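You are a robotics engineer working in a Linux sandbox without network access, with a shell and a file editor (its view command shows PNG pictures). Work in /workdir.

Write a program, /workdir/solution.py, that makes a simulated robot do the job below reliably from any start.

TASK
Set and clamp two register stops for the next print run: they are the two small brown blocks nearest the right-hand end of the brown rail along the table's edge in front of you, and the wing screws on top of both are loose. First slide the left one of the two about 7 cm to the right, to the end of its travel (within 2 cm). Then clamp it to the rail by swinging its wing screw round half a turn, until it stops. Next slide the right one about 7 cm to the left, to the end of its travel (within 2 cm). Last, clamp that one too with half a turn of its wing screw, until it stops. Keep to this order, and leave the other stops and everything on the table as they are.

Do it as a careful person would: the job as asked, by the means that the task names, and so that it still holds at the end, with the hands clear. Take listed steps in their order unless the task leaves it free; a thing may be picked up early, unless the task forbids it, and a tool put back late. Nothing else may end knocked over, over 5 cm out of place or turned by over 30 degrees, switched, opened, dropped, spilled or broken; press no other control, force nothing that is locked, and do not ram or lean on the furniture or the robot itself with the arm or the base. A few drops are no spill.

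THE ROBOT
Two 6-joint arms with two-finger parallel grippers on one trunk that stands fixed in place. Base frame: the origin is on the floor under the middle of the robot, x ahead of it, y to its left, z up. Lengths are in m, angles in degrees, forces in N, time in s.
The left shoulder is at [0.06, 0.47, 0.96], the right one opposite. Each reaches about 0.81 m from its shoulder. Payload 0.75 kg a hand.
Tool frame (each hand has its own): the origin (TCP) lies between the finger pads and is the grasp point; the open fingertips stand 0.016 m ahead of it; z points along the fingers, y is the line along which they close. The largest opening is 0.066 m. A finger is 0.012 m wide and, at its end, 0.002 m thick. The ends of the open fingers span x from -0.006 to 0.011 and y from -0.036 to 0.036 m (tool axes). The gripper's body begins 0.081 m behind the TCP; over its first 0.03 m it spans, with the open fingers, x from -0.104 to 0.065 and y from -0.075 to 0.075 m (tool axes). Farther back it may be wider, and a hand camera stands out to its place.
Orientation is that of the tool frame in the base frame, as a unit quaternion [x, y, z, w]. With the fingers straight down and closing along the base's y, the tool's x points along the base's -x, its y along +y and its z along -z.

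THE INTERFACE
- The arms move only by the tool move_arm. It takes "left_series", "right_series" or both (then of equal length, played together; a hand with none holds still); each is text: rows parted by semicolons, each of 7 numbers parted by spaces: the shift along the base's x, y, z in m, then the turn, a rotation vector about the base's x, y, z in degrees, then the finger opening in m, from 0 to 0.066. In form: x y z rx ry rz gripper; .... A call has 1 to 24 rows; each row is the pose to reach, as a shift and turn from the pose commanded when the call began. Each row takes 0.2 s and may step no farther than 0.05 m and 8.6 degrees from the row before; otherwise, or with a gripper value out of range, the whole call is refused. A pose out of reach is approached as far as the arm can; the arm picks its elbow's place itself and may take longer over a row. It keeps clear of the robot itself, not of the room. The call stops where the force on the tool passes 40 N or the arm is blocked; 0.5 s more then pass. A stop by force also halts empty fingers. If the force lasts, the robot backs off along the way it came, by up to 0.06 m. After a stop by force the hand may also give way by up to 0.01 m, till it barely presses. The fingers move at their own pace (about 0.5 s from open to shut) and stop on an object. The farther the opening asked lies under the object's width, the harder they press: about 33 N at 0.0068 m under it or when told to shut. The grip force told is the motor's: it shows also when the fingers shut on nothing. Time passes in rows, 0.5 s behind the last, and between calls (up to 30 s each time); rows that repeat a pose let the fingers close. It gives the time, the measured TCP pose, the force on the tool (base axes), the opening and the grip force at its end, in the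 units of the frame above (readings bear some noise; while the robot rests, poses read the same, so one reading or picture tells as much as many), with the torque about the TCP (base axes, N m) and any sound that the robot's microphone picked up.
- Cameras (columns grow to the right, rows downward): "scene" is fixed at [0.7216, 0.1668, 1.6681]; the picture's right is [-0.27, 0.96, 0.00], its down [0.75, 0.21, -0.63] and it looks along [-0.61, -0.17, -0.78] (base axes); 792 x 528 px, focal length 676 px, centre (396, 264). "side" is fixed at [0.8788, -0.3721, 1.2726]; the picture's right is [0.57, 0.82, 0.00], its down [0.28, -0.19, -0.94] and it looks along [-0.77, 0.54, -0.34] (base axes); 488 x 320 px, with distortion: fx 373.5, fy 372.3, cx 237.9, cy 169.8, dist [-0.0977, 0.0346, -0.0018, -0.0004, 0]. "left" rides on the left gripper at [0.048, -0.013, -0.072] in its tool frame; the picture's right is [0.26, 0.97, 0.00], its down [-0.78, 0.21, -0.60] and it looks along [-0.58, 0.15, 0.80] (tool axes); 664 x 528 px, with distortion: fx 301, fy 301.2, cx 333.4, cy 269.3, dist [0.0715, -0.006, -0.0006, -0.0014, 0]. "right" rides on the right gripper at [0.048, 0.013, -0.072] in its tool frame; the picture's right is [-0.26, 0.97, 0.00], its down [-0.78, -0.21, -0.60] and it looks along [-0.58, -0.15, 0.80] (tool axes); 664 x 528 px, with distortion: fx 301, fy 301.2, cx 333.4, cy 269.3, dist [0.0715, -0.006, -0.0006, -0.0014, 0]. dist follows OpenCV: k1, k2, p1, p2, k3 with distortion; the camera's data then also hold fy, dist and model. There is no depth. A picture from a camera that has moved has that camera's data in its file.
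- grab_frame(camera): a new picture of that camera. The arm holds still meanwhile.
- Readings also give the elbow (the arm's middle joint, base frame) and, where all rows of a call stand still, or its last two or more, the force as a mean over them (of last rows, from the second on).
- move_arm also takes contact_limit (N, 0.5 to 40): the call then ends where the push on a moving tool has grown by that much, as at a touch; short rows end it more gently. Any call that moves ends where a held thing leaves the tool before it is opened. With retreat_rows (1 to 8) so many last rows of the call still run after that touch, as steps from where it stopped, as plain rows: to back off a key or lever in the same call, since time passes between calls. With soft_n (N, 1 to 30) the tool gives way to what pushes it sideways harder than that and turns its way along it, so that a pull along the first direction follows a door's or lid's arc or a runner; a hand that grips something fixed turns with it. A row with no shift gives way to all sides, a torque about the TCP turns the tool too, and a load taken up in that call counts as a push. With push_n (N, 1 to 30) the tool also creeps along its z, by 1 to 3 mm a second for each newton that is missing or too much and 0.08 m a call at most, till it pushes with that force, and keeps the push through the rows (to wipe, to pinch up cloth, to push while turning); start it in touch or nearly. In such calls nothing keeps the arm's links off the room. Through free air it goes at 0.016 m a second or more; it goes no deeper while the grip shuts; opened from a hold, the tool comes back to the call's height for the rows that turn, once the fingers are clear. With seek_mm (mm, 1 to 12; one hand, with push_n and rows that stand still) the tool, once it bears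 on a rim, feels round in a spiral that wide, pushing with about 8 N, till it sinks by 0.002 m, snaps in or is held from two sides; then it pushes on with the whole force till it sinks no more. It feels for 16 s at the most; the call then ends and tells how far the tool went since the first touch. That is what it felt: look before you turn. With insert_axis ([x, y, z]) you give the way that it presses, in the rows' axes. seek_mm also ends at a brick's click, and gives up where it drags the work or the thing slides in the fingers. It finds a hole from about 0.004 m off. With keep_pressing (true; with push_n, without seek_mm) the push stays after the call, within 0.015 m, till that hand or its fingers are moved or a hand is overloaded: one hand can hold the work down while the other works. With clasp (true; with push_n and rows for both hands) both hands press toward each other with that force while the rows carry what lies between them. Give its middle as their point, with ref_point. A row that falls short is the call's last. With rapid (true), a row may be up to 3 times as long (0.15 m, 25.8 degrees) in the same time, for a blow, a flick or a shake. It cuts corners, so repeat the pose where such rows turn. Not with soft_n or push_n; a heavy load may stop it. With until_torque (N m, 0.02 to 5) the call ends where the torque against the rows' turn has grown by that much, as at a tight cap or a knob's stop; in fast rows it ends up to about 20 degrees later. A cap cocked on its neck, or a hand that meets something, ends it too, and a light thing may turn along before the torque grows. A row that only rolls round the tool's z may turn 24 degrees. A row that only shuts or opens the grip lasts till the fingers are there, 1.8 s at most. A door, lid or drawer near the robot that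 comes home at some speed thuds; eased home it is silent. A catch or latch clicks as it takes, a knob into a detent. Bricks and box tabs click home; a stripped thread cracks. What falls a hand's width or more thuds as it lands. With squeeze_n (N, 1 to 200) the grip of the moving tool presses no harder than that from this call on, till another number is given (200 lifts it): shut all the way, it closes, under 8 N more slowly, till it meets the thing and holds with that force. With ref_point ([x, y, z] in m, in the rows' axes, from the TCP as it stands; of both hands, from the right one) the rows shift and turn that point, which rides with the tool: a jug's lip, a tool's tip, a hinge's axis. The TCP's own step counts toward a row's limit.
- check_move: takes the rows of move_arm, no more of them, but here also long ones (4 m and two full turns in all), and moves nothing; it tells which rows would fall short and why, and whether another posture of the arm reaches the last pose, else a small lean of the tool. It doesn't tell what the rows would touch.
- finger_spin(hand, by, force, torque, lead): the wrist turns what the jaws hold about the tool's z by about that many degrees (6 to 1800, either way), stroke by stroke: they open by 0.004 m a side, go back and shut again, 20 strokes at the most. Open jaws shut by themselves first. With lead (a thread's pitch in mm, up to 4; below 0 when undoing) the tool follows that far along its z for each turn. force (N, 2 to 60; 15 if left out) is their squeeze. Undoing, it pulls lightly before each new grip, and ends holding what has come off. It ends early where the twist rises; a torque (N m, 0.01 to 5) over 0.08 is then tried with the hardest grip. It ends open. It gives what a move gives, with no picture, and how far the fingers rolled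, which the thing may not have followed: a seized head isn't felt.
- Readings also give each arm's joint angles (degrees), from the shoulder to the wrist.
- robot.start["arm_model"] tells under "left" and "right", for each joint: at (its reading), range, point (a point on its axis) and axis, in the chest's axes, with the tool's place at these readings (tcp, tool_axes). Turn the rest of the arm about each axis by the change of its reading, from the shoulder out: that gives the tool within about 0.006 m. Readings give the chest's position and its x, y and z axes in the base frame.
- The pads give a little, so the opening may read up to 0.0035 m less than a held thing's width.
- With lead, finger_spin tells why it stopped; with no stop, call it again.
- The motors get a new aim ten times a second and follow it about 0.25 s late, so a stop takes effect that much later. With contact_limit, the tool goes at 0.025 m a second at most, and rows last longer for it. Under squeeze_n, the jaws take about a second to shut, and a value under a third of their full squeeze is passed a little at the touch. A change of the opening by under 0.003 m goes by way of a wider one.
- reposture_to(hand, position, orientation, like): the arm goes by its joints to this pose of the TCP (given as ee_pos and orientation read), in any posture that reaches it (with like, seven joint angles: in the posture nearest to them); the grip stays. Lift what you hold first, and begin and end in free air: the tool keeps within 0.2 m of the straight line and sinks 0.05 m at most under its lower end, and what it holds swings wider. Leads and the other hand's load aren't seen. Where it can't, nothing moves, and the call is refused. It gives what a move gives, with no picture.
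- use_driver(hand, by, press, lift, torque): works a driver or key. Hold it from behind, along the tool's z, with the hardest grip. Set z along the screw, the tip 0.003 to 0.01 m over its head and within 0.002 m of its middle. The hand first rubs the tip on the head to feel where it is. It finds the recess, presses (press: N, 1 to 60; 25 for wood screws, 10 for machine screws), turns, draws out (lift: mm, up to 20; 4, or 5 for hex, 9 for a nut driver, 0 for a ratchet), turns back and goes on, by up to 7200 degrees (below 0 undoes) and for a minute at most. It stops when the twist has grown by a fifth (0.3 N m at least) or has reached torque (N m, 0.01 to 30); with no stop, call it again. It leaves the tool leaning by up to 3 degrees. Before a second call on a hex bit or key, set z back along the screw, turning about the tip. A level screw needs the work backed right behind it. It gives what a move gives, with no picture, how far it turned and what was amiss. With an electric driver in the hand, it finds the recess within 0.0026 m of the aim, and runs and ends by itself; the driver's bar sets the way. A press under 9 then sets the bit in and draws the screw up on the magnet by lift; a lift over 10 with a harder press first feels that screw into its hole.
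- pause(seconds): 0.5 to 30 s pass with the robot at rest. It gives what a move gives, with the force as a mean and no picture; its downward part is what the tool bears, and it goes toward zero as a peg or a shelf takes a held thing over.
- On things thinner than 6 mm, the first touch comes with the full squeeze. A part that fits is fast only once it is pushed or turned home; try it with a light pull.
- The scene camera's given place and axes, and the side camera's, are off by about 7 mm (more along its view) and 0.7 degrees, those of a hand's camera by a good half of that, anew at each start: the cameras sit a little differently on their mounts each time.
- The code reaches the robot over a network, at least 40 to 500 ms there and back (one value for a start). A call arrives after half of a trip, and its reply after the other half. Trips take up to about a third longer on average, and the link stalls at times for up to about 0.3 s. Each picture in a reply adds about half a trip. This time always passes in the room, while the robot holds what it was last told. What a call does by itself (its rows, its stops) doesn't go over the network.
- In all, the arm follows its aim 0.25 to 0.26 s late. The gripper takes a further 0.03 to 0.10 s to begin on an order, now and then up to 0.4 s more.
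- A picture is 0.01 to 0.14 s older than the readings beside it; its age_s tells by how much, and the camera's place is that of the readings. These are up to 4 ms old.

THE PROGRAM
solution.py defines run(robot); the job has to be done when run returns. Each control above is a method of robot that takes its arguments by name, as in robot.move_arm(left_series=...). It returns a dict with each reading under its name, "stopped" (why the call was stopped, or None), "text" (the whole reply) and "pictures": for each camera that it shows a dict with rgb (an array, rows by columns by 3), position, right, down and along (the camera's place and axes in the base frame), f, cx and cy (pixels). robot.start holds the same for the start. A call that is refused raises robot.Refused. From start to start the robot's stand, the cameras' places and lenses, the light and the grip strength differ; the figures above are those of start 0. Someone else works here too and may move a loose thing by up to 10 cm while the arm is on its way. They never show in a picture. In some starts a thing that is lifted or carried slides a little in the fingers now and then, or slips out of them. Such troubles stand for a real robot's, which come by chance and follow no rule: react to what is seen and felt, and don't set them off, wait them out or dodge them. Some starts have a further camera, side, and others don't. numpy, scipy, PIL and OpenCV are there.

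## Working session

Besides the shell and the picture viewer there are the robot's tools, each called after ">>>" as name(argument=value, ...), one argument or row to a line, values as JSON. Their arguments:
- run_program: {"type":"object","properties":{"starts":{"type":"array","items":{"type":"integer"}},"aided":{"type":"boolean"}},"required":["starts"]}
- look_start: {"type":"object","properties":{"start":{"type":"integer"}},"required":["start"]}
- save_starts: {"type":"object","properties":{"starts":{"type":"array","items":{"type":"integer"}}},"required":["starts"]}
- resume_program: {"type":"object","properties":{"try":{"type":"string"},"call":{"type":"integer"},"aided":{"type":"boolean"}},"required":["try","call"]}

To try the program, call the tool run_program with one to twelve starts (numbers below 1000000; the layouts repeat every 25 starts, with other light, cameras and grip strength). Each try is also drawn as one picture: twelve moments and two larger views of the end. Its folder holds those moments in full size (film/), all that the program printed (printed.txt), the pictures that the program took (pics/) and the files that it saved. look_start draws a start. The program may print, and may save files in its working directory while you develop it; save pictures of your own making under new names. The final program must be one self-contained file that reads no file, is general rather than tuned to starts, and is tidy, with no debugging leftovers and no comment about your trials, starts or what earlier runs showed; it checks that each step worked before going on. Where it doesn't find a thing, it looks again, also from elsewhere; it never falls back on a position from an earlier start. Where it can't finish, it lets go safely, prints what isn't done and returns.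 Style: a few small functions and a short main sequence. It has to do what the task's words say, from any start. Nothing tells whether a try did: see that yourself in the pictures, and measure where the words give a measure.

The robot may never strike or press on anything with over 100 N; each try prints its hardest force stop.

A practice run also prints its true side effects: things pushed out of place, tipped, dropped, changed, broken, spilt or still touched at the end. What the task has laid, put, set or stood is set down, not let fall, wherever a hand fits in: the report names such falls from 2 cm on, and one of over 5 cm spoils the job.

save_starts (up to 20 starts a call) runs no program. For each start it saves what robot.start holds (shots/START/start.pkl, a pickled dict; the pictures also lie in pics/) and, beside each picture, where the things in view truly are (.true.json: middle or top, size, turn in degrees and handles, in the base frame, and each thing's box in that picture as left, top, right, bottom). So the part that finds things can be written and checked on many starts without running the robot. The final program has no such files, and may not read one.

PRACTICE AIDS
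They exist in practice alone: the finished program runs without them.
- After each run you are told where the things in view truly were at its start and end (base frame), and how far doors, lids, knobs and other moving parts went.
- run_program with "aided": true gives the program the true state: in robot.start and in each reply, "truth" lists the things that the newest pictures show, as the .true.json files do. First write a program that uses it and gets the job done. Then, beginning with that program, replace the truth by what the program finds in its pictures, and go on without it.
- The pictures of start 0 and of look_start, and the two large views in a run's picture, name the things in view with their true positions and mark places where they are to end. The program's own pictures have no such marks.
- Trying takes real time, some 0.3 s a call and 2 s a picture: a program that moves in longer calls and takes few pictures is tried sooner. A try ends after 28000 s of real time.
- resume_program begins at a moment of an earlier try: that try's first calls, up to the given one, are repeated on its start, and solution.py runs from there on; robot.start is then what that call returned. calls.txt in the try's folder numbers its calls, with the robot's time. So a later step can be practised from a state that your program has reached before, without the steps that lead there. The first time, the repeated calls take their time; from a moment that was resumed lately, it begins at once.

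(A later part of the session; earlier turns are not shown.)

View /workdir/zoom.png

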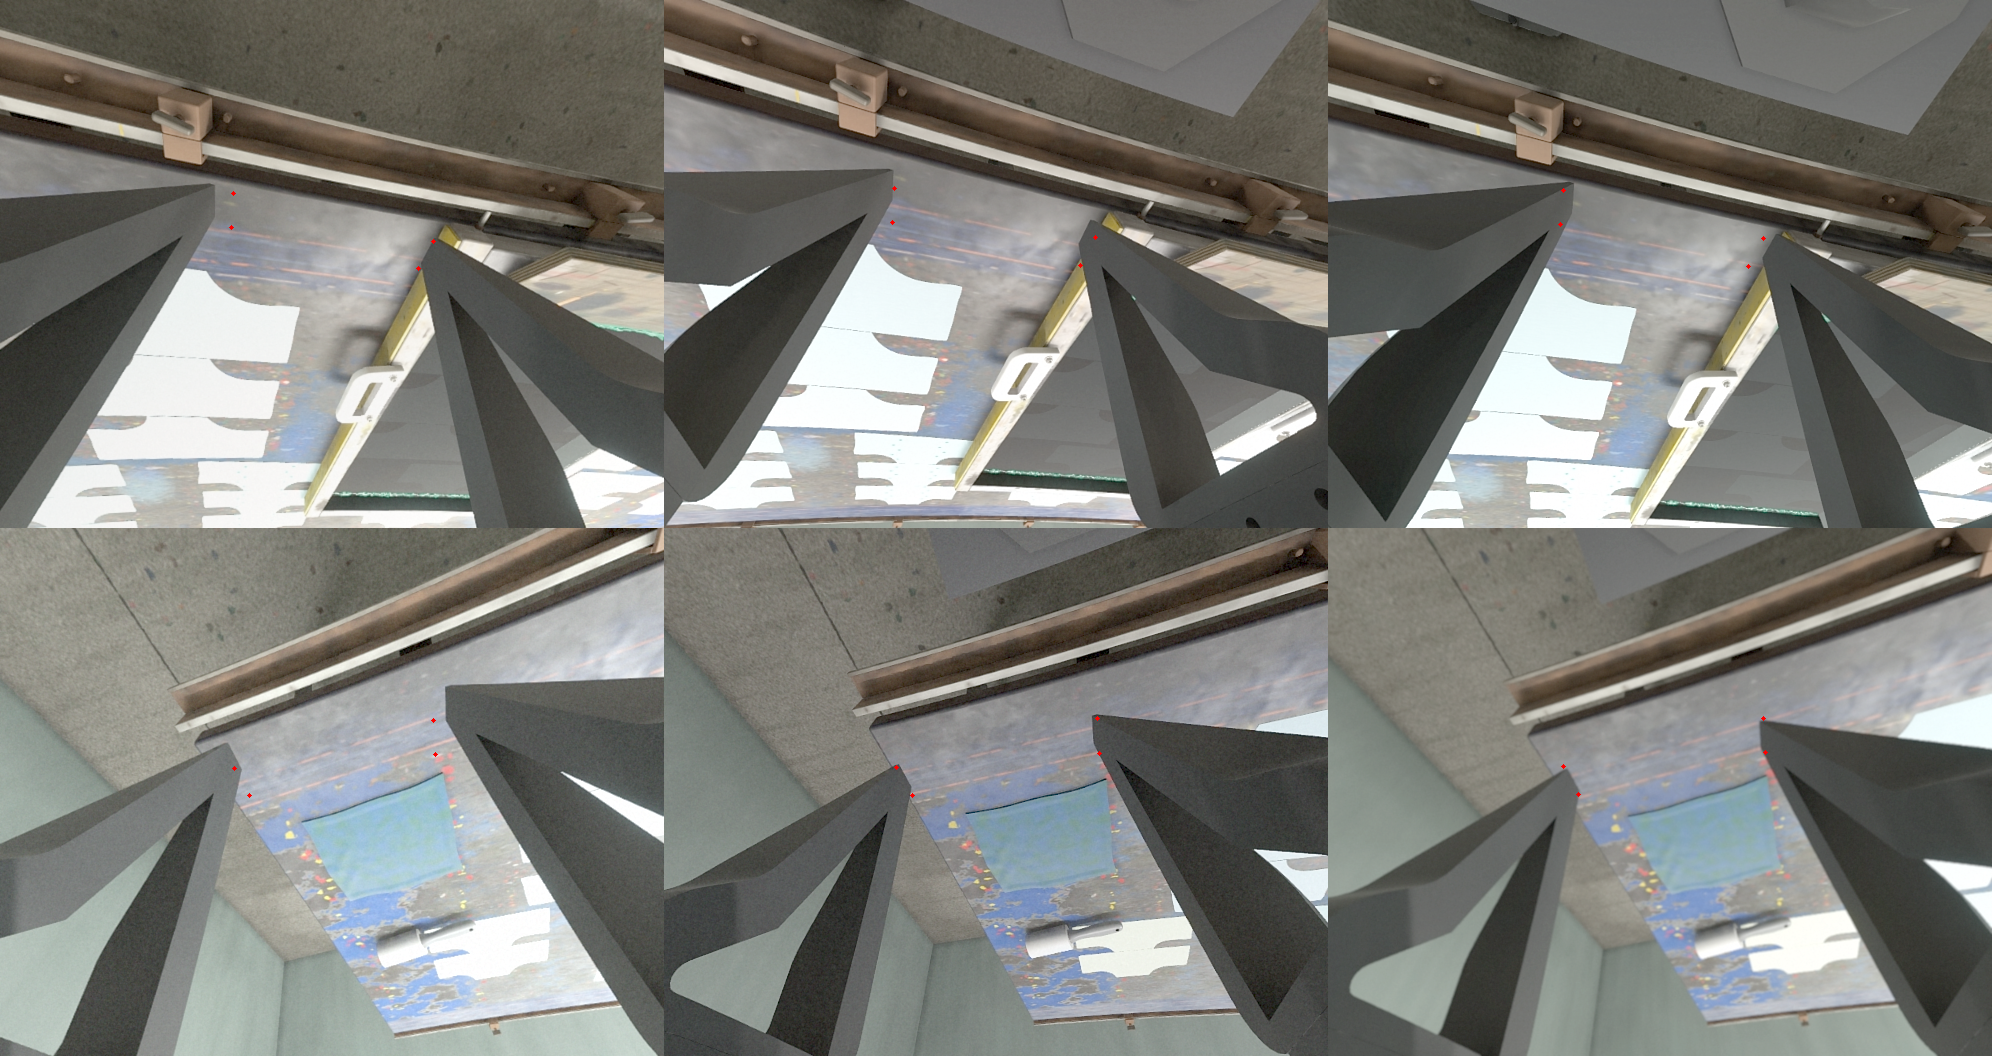

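```bash
cd /workdir; cat > vis.py <<'E'
import cv2
import numpy as np
from scipy.spatial.transform import Rotation as R
from scipy.ndimage import maximum_filter, uniform_filter

TOP = 0.866
WARM, BLUE, GREY = (1, 0, -1), (0, 0, 1), (.33, .33, .33)

def axes(pic):
    return np.c_[pic["right"], pic["down"], pic["along"]]

def pixels(pic, points):
    x, y = np.moveaxis(points[..., :2] / np.maximum(points[..., 2:], 1e-3), -1, 0)
    k1, k2, p1, p2, k3 = pic.get("dist", np.zeros(5))
    r2 = np.minimum(x * x + y * y, 3.0)
    gain = 1 + r2 * (k1 + r2 * (k2 + r2 * k3))
    u = pic["cx"] + pic["f"] * (x * gain + 2 * p1 * x * y + p2 * (r2 + 2 * x * x))
    v = pic["cy"] + pic.get("fy", pic["f"]) * (y * gain + 2 * p2 * x * y + p1 * (r2 + 2 * y * y))
    return u.astype(np.float32), v.astype(np.float32)

def colours(pic, points, blur=0.7):
    """Colours at a 2-D array of points given in the camera's frame."""
    image = cv2.GaussianBlur(pic["rgb"].astype(np.float32), (0, 0), blur)
    return cv2.remap(image, *pixels(pic, points), cv2.INTER_LINEAR)

def find_stops(pic, thr=12):
    x, y = np.meshgrid(np.arange(0.12, 0.7, 0.002), np.arange(-1.2, 1.0, 0.002), indexing="ij")
    plane = np.dstack([x, y, np.full_like(x, TOP - 0.006)])
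    top = uniform_filter(colours(pic, (plane - pic["position"]) @ axes(pic), 0.5), (3, 9, 1))
    blue, warm = top[..., 2], top[..., 0] - top[..., 2]
    strip = blue - np.maximum(np.roll(blue, 5, 0), np.roll(blue, -5, 0))
    strip = maximum_filter(strip, (3, 1))
    beside = lambda a: np.array([np.roll(a, k, 1) for k in (-26, -18, 18, 26)])
    score = np.minimum(beside(strip).min(0), warm - beside(warm).max(0))
    peaks = (score == maximum_filter(score, 41)) & (score > thr)
    return sorted(zip(score[peaks], x[peaks] - 0.0215, y[peaks]), reverse=True)

def outline(edges):
    """Points, directions and colour weights along edges (start, end, count, colour)."""
    rows = [np.r_[np.add(a, np.subtract(b, a) * t), np.subtract(b, a), colour]
            for a, b, count, colour in edges for t in (np.arange(count) + 0.5) / count]
    return np.split(np.array(rows), 3, axis=1)

def stop_edges(W=.014,a=-.013,b=.0134,c=.032,s0=.015,s1=.0253,sz=-.0056,l0=-.0196,l1=-.0147,lz=-.047):
    E=[((a,-W,0),(c,-W,0),20,WARM),((c,-W,0),(c,W,0),14,WARM),((c,W,0),(a,W,0),20,WARM),((a,W,0),(a,-W,0),14,WARM),
       ((b,W,0),(b,-W,0),10,GREY)]
    for y in (-.11,.02):
        for x0,x1,z,n in ((s0,s1,sz,12),(l0,l1,lz,8)):
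            E+=[((x0,y+.09,z),(x0,y,z),n,BLUE),((x1,y,z),(x1,y+.09,z),n,BLUE)]
    return E

def finger_edges(x0=.006,x1=-.005,y0=.035,xu=.012,yu=.055,xl=-.012,yl=.033,y1=.033):
    E=[]
    for s in (1,-1):
        P=[(xu,s*yu,-.014),(x0,s*y0,.016),(x1,s*y1,.016),(xl,s*yl,-.014)][::-s]
        E+=[(P[0],P[1],16,GREY),(P[1],P[2],8,GREY),(P[2],P[3],16,GREY)]
    return E

def fit(pic, edges, turn, place, spread, seed=0, rounds=24, N=500, tau=12, wide=0.003):
    """turn, place: model pose in the camera frame."""
    points, along, weights = outline(edges)
    inward = np.cross(along, points + turn.inv().apply(place))
    inward /= np.linalg.norm(inward, axis=1, keepdims=True)
    rng = np.random.default_rng(seed)
    mean, cov = np.zeros(6), np.eye(6)
    for gap in np.geomspace(wide, 0.0004, rounds):
        tries = rng.multivariate_normal(mean, cov, N)
        turns = (turn * R.from_rotvec(tries[:, :3] * spread[0], degrees=True)).as_matrix()
        places = place + turn.apply(tries[:, 3:] * spread[1])
        probes = np.r_[points + gap * inward, points - gap * inward]
        lit, dark = np.split(colours(pic, probes @ turns.transpose(0, 2, 1) + places[:, None], max(0.7,gap*700)), 2, axis=1)
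        step = ((lit - dark) * weights).sum(2)
        match = (step / (np.abs(step) + tau)).mean(1)
        best = tries[np.argsort(0.002 * (tries ** 2).sum(1) - match)[:N // 12]]
        cov = 0.4 * cov + 0.6 * (best - mean).T @ (best - mean) / len(best)
        mean = best.mean(0)
    return turn * R.from_rotvec(mean[:3] * spread[0], degrees=True), place + turn.apply(mean[3:] * spread[1]), match.max()

def draw(pic, edges, turn, place, box=None, z=3):
    im=(255*(pic['rgb'][:,:,::-1]/255.)**0.6).astype(np.uint8)
    im=cv2.resize(im,None,fx=z,fy=z,interpolation=cv2.INTER_CUBIC)
    u,v=pixels(pic,turn.apply(outline(edges)[0])+place)
    for a,b in zip(u,v): cv2.circle(im,(int(round((a+.5)*z-.5)),int(round((b+.5)*z-.5))),1,(0,255,0),-1)
    if box: im=im[box[1]*z:box[3]*z,box[0]*z:box[2]*z]
    return im
E
cat > t9.py <<'E'
import pickle,json,glob,time
from vis import *
np.set_printoptions(precision=3,suppress=True,linewidth=200)
fp=[]
for i in range(40):
    s=pickle.load(open(f'shots/{i}/start.pkl','rb'))
    T={t['name']:t for f in glob.glob(f'shots/{i}/pics/*.true.json') for t in json.load(open(f))['things']}
    x,y,_=T['fourth near wing screw']['centre']
    out=f'{i:2d}'
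    for cam in ['scene','side','left','right']:
        d=find_stops(s['pictures'][cam],6)
        o=[]
        for ty in (y,y+.5,y+.927):
            m=[e for e in d if abs(e[1]-x)<.05 and abs(e[2]-ty)<.07]
            o.append('%2d(%3d,%3d)'%(m[0][0],1000*(m[0][1]-x),1000*(m[0][2]-ty)) if m else '     -     ')
            d=[e for e in d if e not in m[:1]]
        out+=' | '+' '.join(o[:2])
        fp+=[(round(float(e[0])),i,cam,round(float(e[1]-x),3),round(float(e[2]-y),3)) for e in d]
    print(out)
print(sorted(fp,reverse=True)[:15])
E
time python3 t9.py
```

```text
 0 | 49(-15, 14) 43(-17, 16) | 32(  6,  2) 19(  2, 18) |      -      27(  2,  0) | 40(  8, 10)      -     
 1 | 32( -1,  0) 34( -3, 10) | 28(  6, -5) 41(  4,  0) |      -      42( -7, -3) | 11( 14, -5)      -     
 2 | 38( -7,-11) 43( -5, -9) | 15( -5,-15) 32( -1,-13) |      -           -      | 43( 16, -1)      -     
 3 | 36(  8, 14) 34( 16, 16) | 27( 10, -1) 38(  4,  2) |      -      28( -1,  0) | 34( -9, -3)      -     
 4 | 57( 10, 20) 58(  2, 14) | 25(  0,  0) 43(  6,  0) |      -           -      | 43(-11, -5)      -     
 5 | 39(  2,  4) 43(  4,  2) | 34(  0, 10) 31( -3, 20) |      -           -      | 39(  8,-13)      -     
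 6 | 42(  6,-17) 41( 14,-21) |      -      24(  8, 32) |      -      45(  0,-11) | 41( 16, -9)      -     
 7 | 36( -1, -7) 35( -5, -1) | 14( 10,-11) 26(  4,-19) |      -      30(-15,-17) | 31(-31,  2)      -     
 8 | 28( -5, 16) 24(  2, 20) | 25(-23,-63) 32(-15,-27) |      -           -      | 34( 18, -7)      -     
 9 | 36(  0,  4) 37( -1,  0) | 27( -9, 12) 27(-15, 28) |      -      39( 24, 26) | 43(  2, 14)      -     
10 | 28(  2, -1) 36( -3,  0) | 12( -1, -3) 21( -5, -7) |      -           -      | 34( 18,  4)      -     
11 | 47( 10, -9) 44(  8,  6) | 17(  6,  2) 25( 10, 14) |      -      34(-17, -3) | 40(  0,-19)      -     
12 | 43( -5, -7) 42( -5,  2) | 32(  4, 18) 24( -1, 48) |      -      37( -3,-19) |      -           -     
13 | 38( -7,  0) 36( -7, -3) | 24(  8, -3) 24(  6,  0) |      -      40(  4, -5) | 49(  0,  0)      -     
14 | 32(-11,-23) 34(-11,  0) | 11( -3, -3) 27( -3,  8) |      -           -      | 34( -3, 18)      -     
15 | 46( 10,  8) 47( 16,  8) | 30(  2,  0) 18(  8,  4) |      -      37(-43,-17) | 47( 14, -5)      -     
16 | 33(-15,-17) 36(-11, -7) | 15( -1,-13) 33( -3, -9) |      -      22(-33,-19) |      -           -     
17 | 37( -1,  6) 41( -3, 14) | 25( -5, -3) 26( -3, 12) |      -      44( -5,  2) | 42( 14,-11)      -     
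18 | 40( 10, -7) 42(  2, -9) | 33(-11, -1) 23( -7,  0) |      -           -      | 42( 16, -3)      -     
19 | 35(-15, -7) 37( -5, -3) | 29(  0,-27) 41( -1, -7) |      -      30(-11,  4) | 41( 18,-19)      -     
20 | 34(  2, -5) 39( -3, -1) | 28( -1,  2) 23( -3, 18) |      -           -      | 31( 18, -9)      -     
21 | 30(-17, -3) 31(-15,  8) | 24(  4, -3) 38(  4, -3) |      -           -      | 33( -3, -9)      -     
22 | 34(  4, -3) 40(  6, -3) | 15( 16, 12) 26( 22, 12) |      -           -      | 36(  8,-13)      -     
23 |      -      28( -9, -5) | 25( -5,  4) 20( -1, 18) |      -           -      | 35( -1, -7)      -     
24 | 26(-13, -1) 43(-17,-19) | 22(  4,-17) 39(  8,-13) |      -           -      | 34(  6,-21)      -     
25 | 50(  8, -5) 47( 10, -7) | 22( -5,  6) 13( -1, -3) |      -      35( -9,-13) | 40(  4, 10)      -     
26 | 41(  8,  8) 29( 10,  6) | 33(  6, -1) 19(  2, 12) |      -      41(-11,-15) | 41( 22,  6)      -     
27 | 42(  4,  4) 41( -5, 16) | 30(  0,-21) 39(  2, -9) |      -      48(-11, -7) |      -           -     
28 | 43( -3,  2) 43(  4,  0) | 29( -3,-13) 39(  0, -3) |      -      31( -7, -7) | 29(-15, -3)      -     
29 | 35(  4, -7) 37(  0,-11) | 31(  0,  2)      -      |      -      34(  8,  4) | 37(-23, -7)      -     
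30 | 36( -7,  8) 39( -1,  8) | 30(  0,  4) 25(  0, 18) |      -      36(  6,  8) | 43( 14, -9)      -     
31 | 39(  6, 10) 41(  2,  4) | 23( -1,  0) 35( -3,  6) |      -      42(  0, -9) | 42( 16, -9)      -     
32 | 39(  6, -1) 37(  4, 26) | 21(  0, -7) 28(  2,  0) |      -      33(-19, -9) | 35(-29,  6)      -     
33 | 31(  2,-33) 29(  6,-15) | 23( 16,  4) 16( 18, 16) |      -           -      | 36( 20,  2)      -     
34 | 35( -7,  4) 41(  0,  4) | 32(-21, 14)      -      |      -      31( 26, 20) | 42( -1,  8)      -     
35 | 35( -1, -1) 40( -3,  2) | 32( -3,  0) 26( -9, 12) |      -           -      | 44( 20, -7)      -     
36 | 39(  8,  2) 43(  6,  4) | 24(  0,-15) 36( -5,-13) |      -      44(-17,  4) | 39(  2,-17)      -     
37 | 39(-15,  0) 40(-15, -1) | 25(-11, 16) 23(-15, 38) |      -      11(  4,-27) | 29(-11,  2)      -     
38 | 38( -5, 12) 36( -3, 26) | 25( -7,-19) 38( -5, -5) |      -      28( -1, -3) | 43(  2,  0)      -     
39 | 38(-19,  4) 39(-17,  2) | 12( 18, 20) 17( 28, 18) |      -           -      | 32(  0, 12)      -     
[(29, 26, 'scene', 0.009, 0.506), (29, 26, 'scene', 0.007, 0.506), (25, 33, 'left', 0.135, 0.896), (25, 8, 'scene', 0.001, 0.52), (25, 8, 'scene', -0.001, 0.52), (24, 24, 'scene', 0.107, 0.886), (24, 5, 'left', 0.131, 0.912), (23, 21, 'left', 0.131, 0.908), (23, 8, 'left', 0.127, 0.88), (22, 20, 'left', 0.129, 0.894), (21, 1, 'scene', 0.107, 0.952), (20, 0, 'side', 0.001, 0.518), (20, 0, 'side', -0.001, 0.518), (19, 21, 'left', 0.131, 1.028), (19, 21, 'left', 0.129, 1.028)]
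real	0m7.312s
user	0m5.338s
sys	0m2.078s
```

```bash
cd /workdir; cat > t10.py <<'E'
import pickle,json,glob,time,sys
from vis import *
np.set_printoptions(precision=2,suppress=True,linewidth=200)
D=[]
for d in sorted(glob.glob('runs/005*')):
    L=pickle.load(open(d+'/log.pkl','rb'))
    for hand in ['left','right']:
        E=[(st,r['pictures'][h]) for h,tag,st,r in L if h==hand and tag in('survey','high','fingers')]
        st,p=E[0];p=dict(p);p['rgb']=np.mean([q['rgb'] for _,q in E],0)
        C=R.from_matrix(axes(p)).inv()
        D.append((d[9:]+hand,p,C*R.from_quat(st[hand+'_orientation']),C.apply(np.array(st[hand+'_ee_pos'])-p['position'])))
pickle.dump(D,open('fingers.pkl','wb'))
ims=[]
for n,p,T,P in D:
    t=time.time()
    T1,P1,m=fit(p,finger_edges(),T,P,(0.7,0.005))
    print(n,T.inv().apply(P1-P)*1000,(T.inv()*T1).as_rotvec(degrees=True),round(m,2),round(time.time()-t,2))
    ims.append(draw(p,finger_edges(),T1,P1,(80,130,580,400),1))
cv2.imwrite('zoom.png',np.vstack([np.hstack(ims[k:k+4]) for k in range(0,16,4)]))
E
python3 t10.py
```

```text
start11left [ 4.06 -2.85 -0.34] [-0.55  1.49 -0.8 ] 0.61 0.19
start11right [ 0.38  0.52 -3.36] [0.3  2.44 0.3 ] 0.5 0.19
start17left [ 4.31  2.28 -6.79] [ 0.83  2.12 -0.12] 0.59 0.19
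start17right [-1.43  0.29 -3.95] [0.24 1.99 0.44] 0.56 0.19
start18left [ 7.16 -5.59  3.24] [-0.08 -0.53 -2.06] 0.58 0.2
start18right [ 6.04 -0.59 -8.4 ] [0.48 1.73 0.56] 0.52 0.19
start2left [ 4.67 -4.39 -8.59] [ 0.42  0.51 -2.29] 0.43 0.2
start2right [10.4   3.95 -5.98] [-0.19  0.17  0.86] 0.57 0.19
start23left [ 5.28  7.12 -4.5 ] [-0.94  1.22 -0.73] 0.44 0.2
start23right [  6.25   3.18 -12.89] [0.1  1.47 0.55] 0.61 0.2
start5left [ 1.94 -0.97 -7.98] [-0.16  1.17 -0.48] 0.56 0.21
start5right [ 2.65 -2.29 -0.92] [0.1  1.41 0.84] 0.56 0.21
start7left [ 3.51 -4.34 -4.63] [-0.4   1.1  -0.15] 0.6 0.22
start7right [11.14 -1.55 -6.86] [ 1.45 -0.72 -0.68] 0.62 0.21
start8left [ 7.21 -1.77 -4.69] [ 1.14  0.88 -0.39] 0.59 0.2
start8right [-0.27  2.62 -3.41] [0.67 1.82 0.12] 0.56 0.2
```

View /workdir/zoom.png

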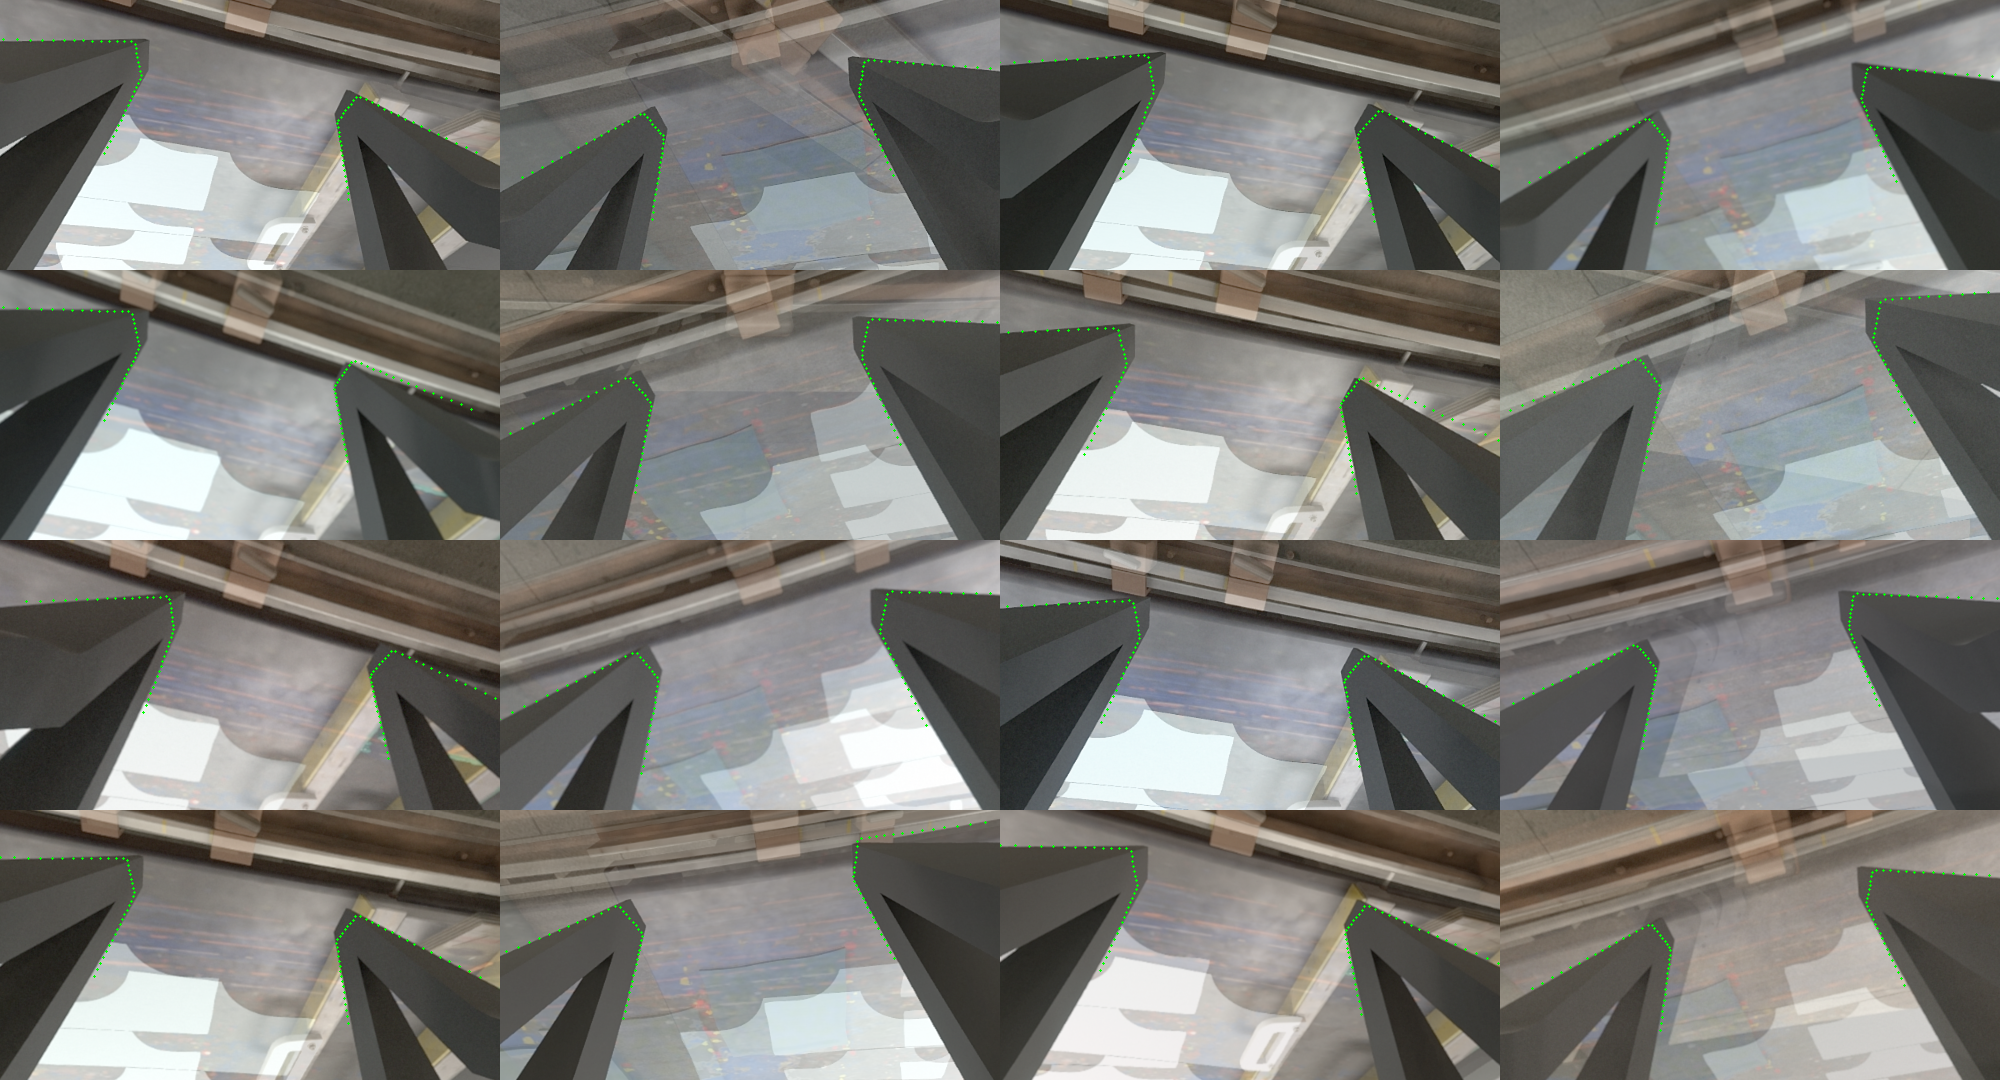

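```bash
cd /workdir; cat > t11.py <<'E'
import pickle,json,glob,time,sys
from vis import *
from scipy.optimize import least_squares
from scipy.ndimage import map_coordinates, gaussian_filter
np.set_printoptions(precision=4,suppress=True,linewidth=200)
def nominal(st,p,hand):
    C=R.from_matrix(axes(p)).inv()
    return C*R.from_quat(st[hand+'_orientation']),C.apply(np.array(st[hand+'_ee_pos'])-p['position'])
G=[]
for n,p,T,P in pickle.load(open('fingers.pkl','rb')):
    hand='left' if n.endswith('left') else 'right'
    L=pickle.load(open(f'runs/005_{n[:-len(hand)]}/log.pkl','rb'))
    V=[(p,0.066)]+[(r['pictures'][h],st[h+'_grip_width']) for h,tag,st,r in L if h==hand and tag=='above90']
    G.append([T,P,V])
L=pickle.load(open('runs/003_start0/log.pkl','rb'))
for hand in['left','right']:
    V=[(r['pictures'][h],st[h+'_grip_width']) for h,p,yaw,st,r in L if h==hand and yaw==90 and st[h+'_grip_width']>0.01]
    e=[e for e in L if e[0]==hand][0]
    G.append([*nominal(e[3],e[4]['pictures'][hand],hand),[(e[4]['pictures'][hand],.066)]+V])
for i in range(40):
    s=pickle.load(open(f'shots/{i}/start.pkl','rb'))
    for hand in['left','right']:
        if s[hand+'_ee_pos'][0]>json.load(open(f'shots/{i}/pics/000_scene.true.json'))['things'][0]['centre'][0]-0.07 and i not in(0,2,5,7,8,11,17,18,23):
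            G.append([*nominal(s,s['pictures'][hand],hand),[(s['pictures'][hand],.066)]])
print(len(G))
m=np.array([.006,-.005,.033,.013,.055,-.011,.033,.033])
Q=[]
for T,P,V in G:
    T1,P1,sc=fit(V[0][0],finger_edges(*m),T,P,(0.4,0.005))
    Q.append(np.r_[(T.inv()*T1).as_rotvec(degrees=True),T.inv().apply(P1-P)*1000])
Q=np.array(Q)
def pts(m,q,T,P,w):
    X,A,_=outline(finger_edges(*m));X=X.copy();X[:,1]+=np.sign(X[:,1])*(w-.066)/2
    T1=T*R.from_rotvec(q[:3],degrees=True);P1=P+T.apply(q[3:]/1000)
    return T1.apply(X)+P1,T1.apply(A)
def px(p,X):
    x,y=(X[:,:2]/X[:,2:]).T;k1,k2,p1,p2,k3=p['dist'];r2=x*x+y*y;g=1+r2*(k1+r2*k2)
    return np.c_[p['cx']+p['f']*(x*g+2*p1*x*y+p2*(r2+2*x*x)),p['cy']+p['fy']*(y*g+2*p2*x*y+p1*(r2+2*y*y))]
for reach in (9,6,4,3,2.5):
    M=[]
    for (T,P,V),q in zip(G,Q):
        mm=[]
        for p,w in V:
            X,A=pts(m,q,T,P,w);u=px(p,X);N=np.cross(A,X);N/=np.linalg.norm(N,axis=1)[:,None]
            t=px(p,X+A*1e-3)-u;n=np.c_[t[:,1],-t[:,0]];n/=np.linalg.norm(n,axis=1)[:,None]
            n*=np.sign(((px(p,X+N*1e-4)-u)*n).sum(1))[:,None]
            ts=np.arange(-reach,reach+.01,.1);S=u[:,None]+n[:,None]*ts[None,:,None]
            g=gaussian_filter(p['rgb'].astype(float).mean(2),0.8)
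            f=lambda S:map_coordinates(g,[S[...,1],S[...,0]],order=1)
            d=f(S+.7*n[:,None])-f(S-.7*n[:,None]);k=d.argmax(1)
            ok=(d.max(1)>5)&(k>0)&(k<len(ts)-1)
            mm.append((u+n*ts[k][:,None],n*ok[:,None]))
        M.append(mm)
    def res1(m,q,i):
        T,P,V=G[i]
        r=np.concatenate([((px(p,pts(m,q,T,P,w)[0])-a)*n).sum(1) for (p,w),(a,n) in zip(V,M[i])])
        return np.r_[np.sign(r)*np.sqrt(np.log1p((r/.7)**2))*.7,q/[.4,.4,.4,4,4,4]*1.0]
    for it in range(3):
        H=np.zeros((8+6*len(G),)*2);g=np.zeros(len(H));tot=0
        for i in range(len(G)):
            r=res1(m,Q[i],i);J=[]
            for k in range(14):
                d=np.zeros(14);d[k]=.02
                J.append((res1(m+d[:8]/1000,Q[i]+d[8:],i)-r)/.02)
            J=np.array(J).T;ix=np.r_[0:8,8+6*i:14+6*i]
            H[np.ix_(ix,ix)]+=J.T@J;g[ix]+=J.T@r;tot+=r@r
        d=-np.linalg.solve(H+np.eye(len(H))*1e-2,g)
        m=m+d[:8]/1000;Q=Q+d[8:].reshape(-1,6)
    print(reach,round(tot),m*1000,Q.mean(0),Q.std(0))
ims=[]
for (T,P,V),q in list(zip(G,Q))[:8]:
    ims.append(draw(V[0][0],finger_edges(*m),T*R.from_rotvec(q[:3],degrees=True),P+T.apply(q[3:]/1000),(80,130,580,400),1))
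cv2.imwrite('zoom.png',np.vstack([np.hstack(ims[k:k+4]) for k in range(0,8,4)]))
E
time python3 t11.py
```

```text
53
9 1690 [  5.9433  -4.6114  33.069   11.9172  42.5916 -14.748   35.8012  33.2047] [ 0.082   0.002  -0.0483  2.4872 -0.1039  1.7707] [0.1608 0.2134 0.3597 3.4964 2.7917 4.226 ]
6 3271 [  7.5934  -1.8766  33.2022   5.6883  91.4344 -12.5447  36.0313  33.0887] [ 0.057   0.0012  0.0083 -0.1911 -0.0861  1.572 ] [0.1584 0.1322 0.2799 3.5719 2.7973 4.4633]
4 834 [  6.3992  -3.7359  33.0982  14.1963  32.6391 -14.4972  36.0469  33.0506] [ 0.0584 -0.0028  0.0093  1.7482 -0.0813  1.6057] [0.1611 0.1069 0.2107 3.5082 2.8007 4.1927]
3 584 [  7.2695  -3.2614  33.1767  16.0084  31.0671 -13.938   36.0413  33.0927] [ 0.0558 -0.0045  0.002   1.2188 -0.0829  1.7722] [0.1705 0.084  0.1634 3.5032 2.8136 4.1677]
2.5 587 [  6.4326  -3.9553  33.2435  15.8469  31.4183 -14.3142  35.8786  33.0874] [ 0.0613 -0.0032  0.0078  1.9332 -0.0817  1.7927] [0.1756 0.1282 0.2026 3.4876 2.8115 4.2489]
real	0m31.764s
user	0m29.122s
sys	0m2.666s
```

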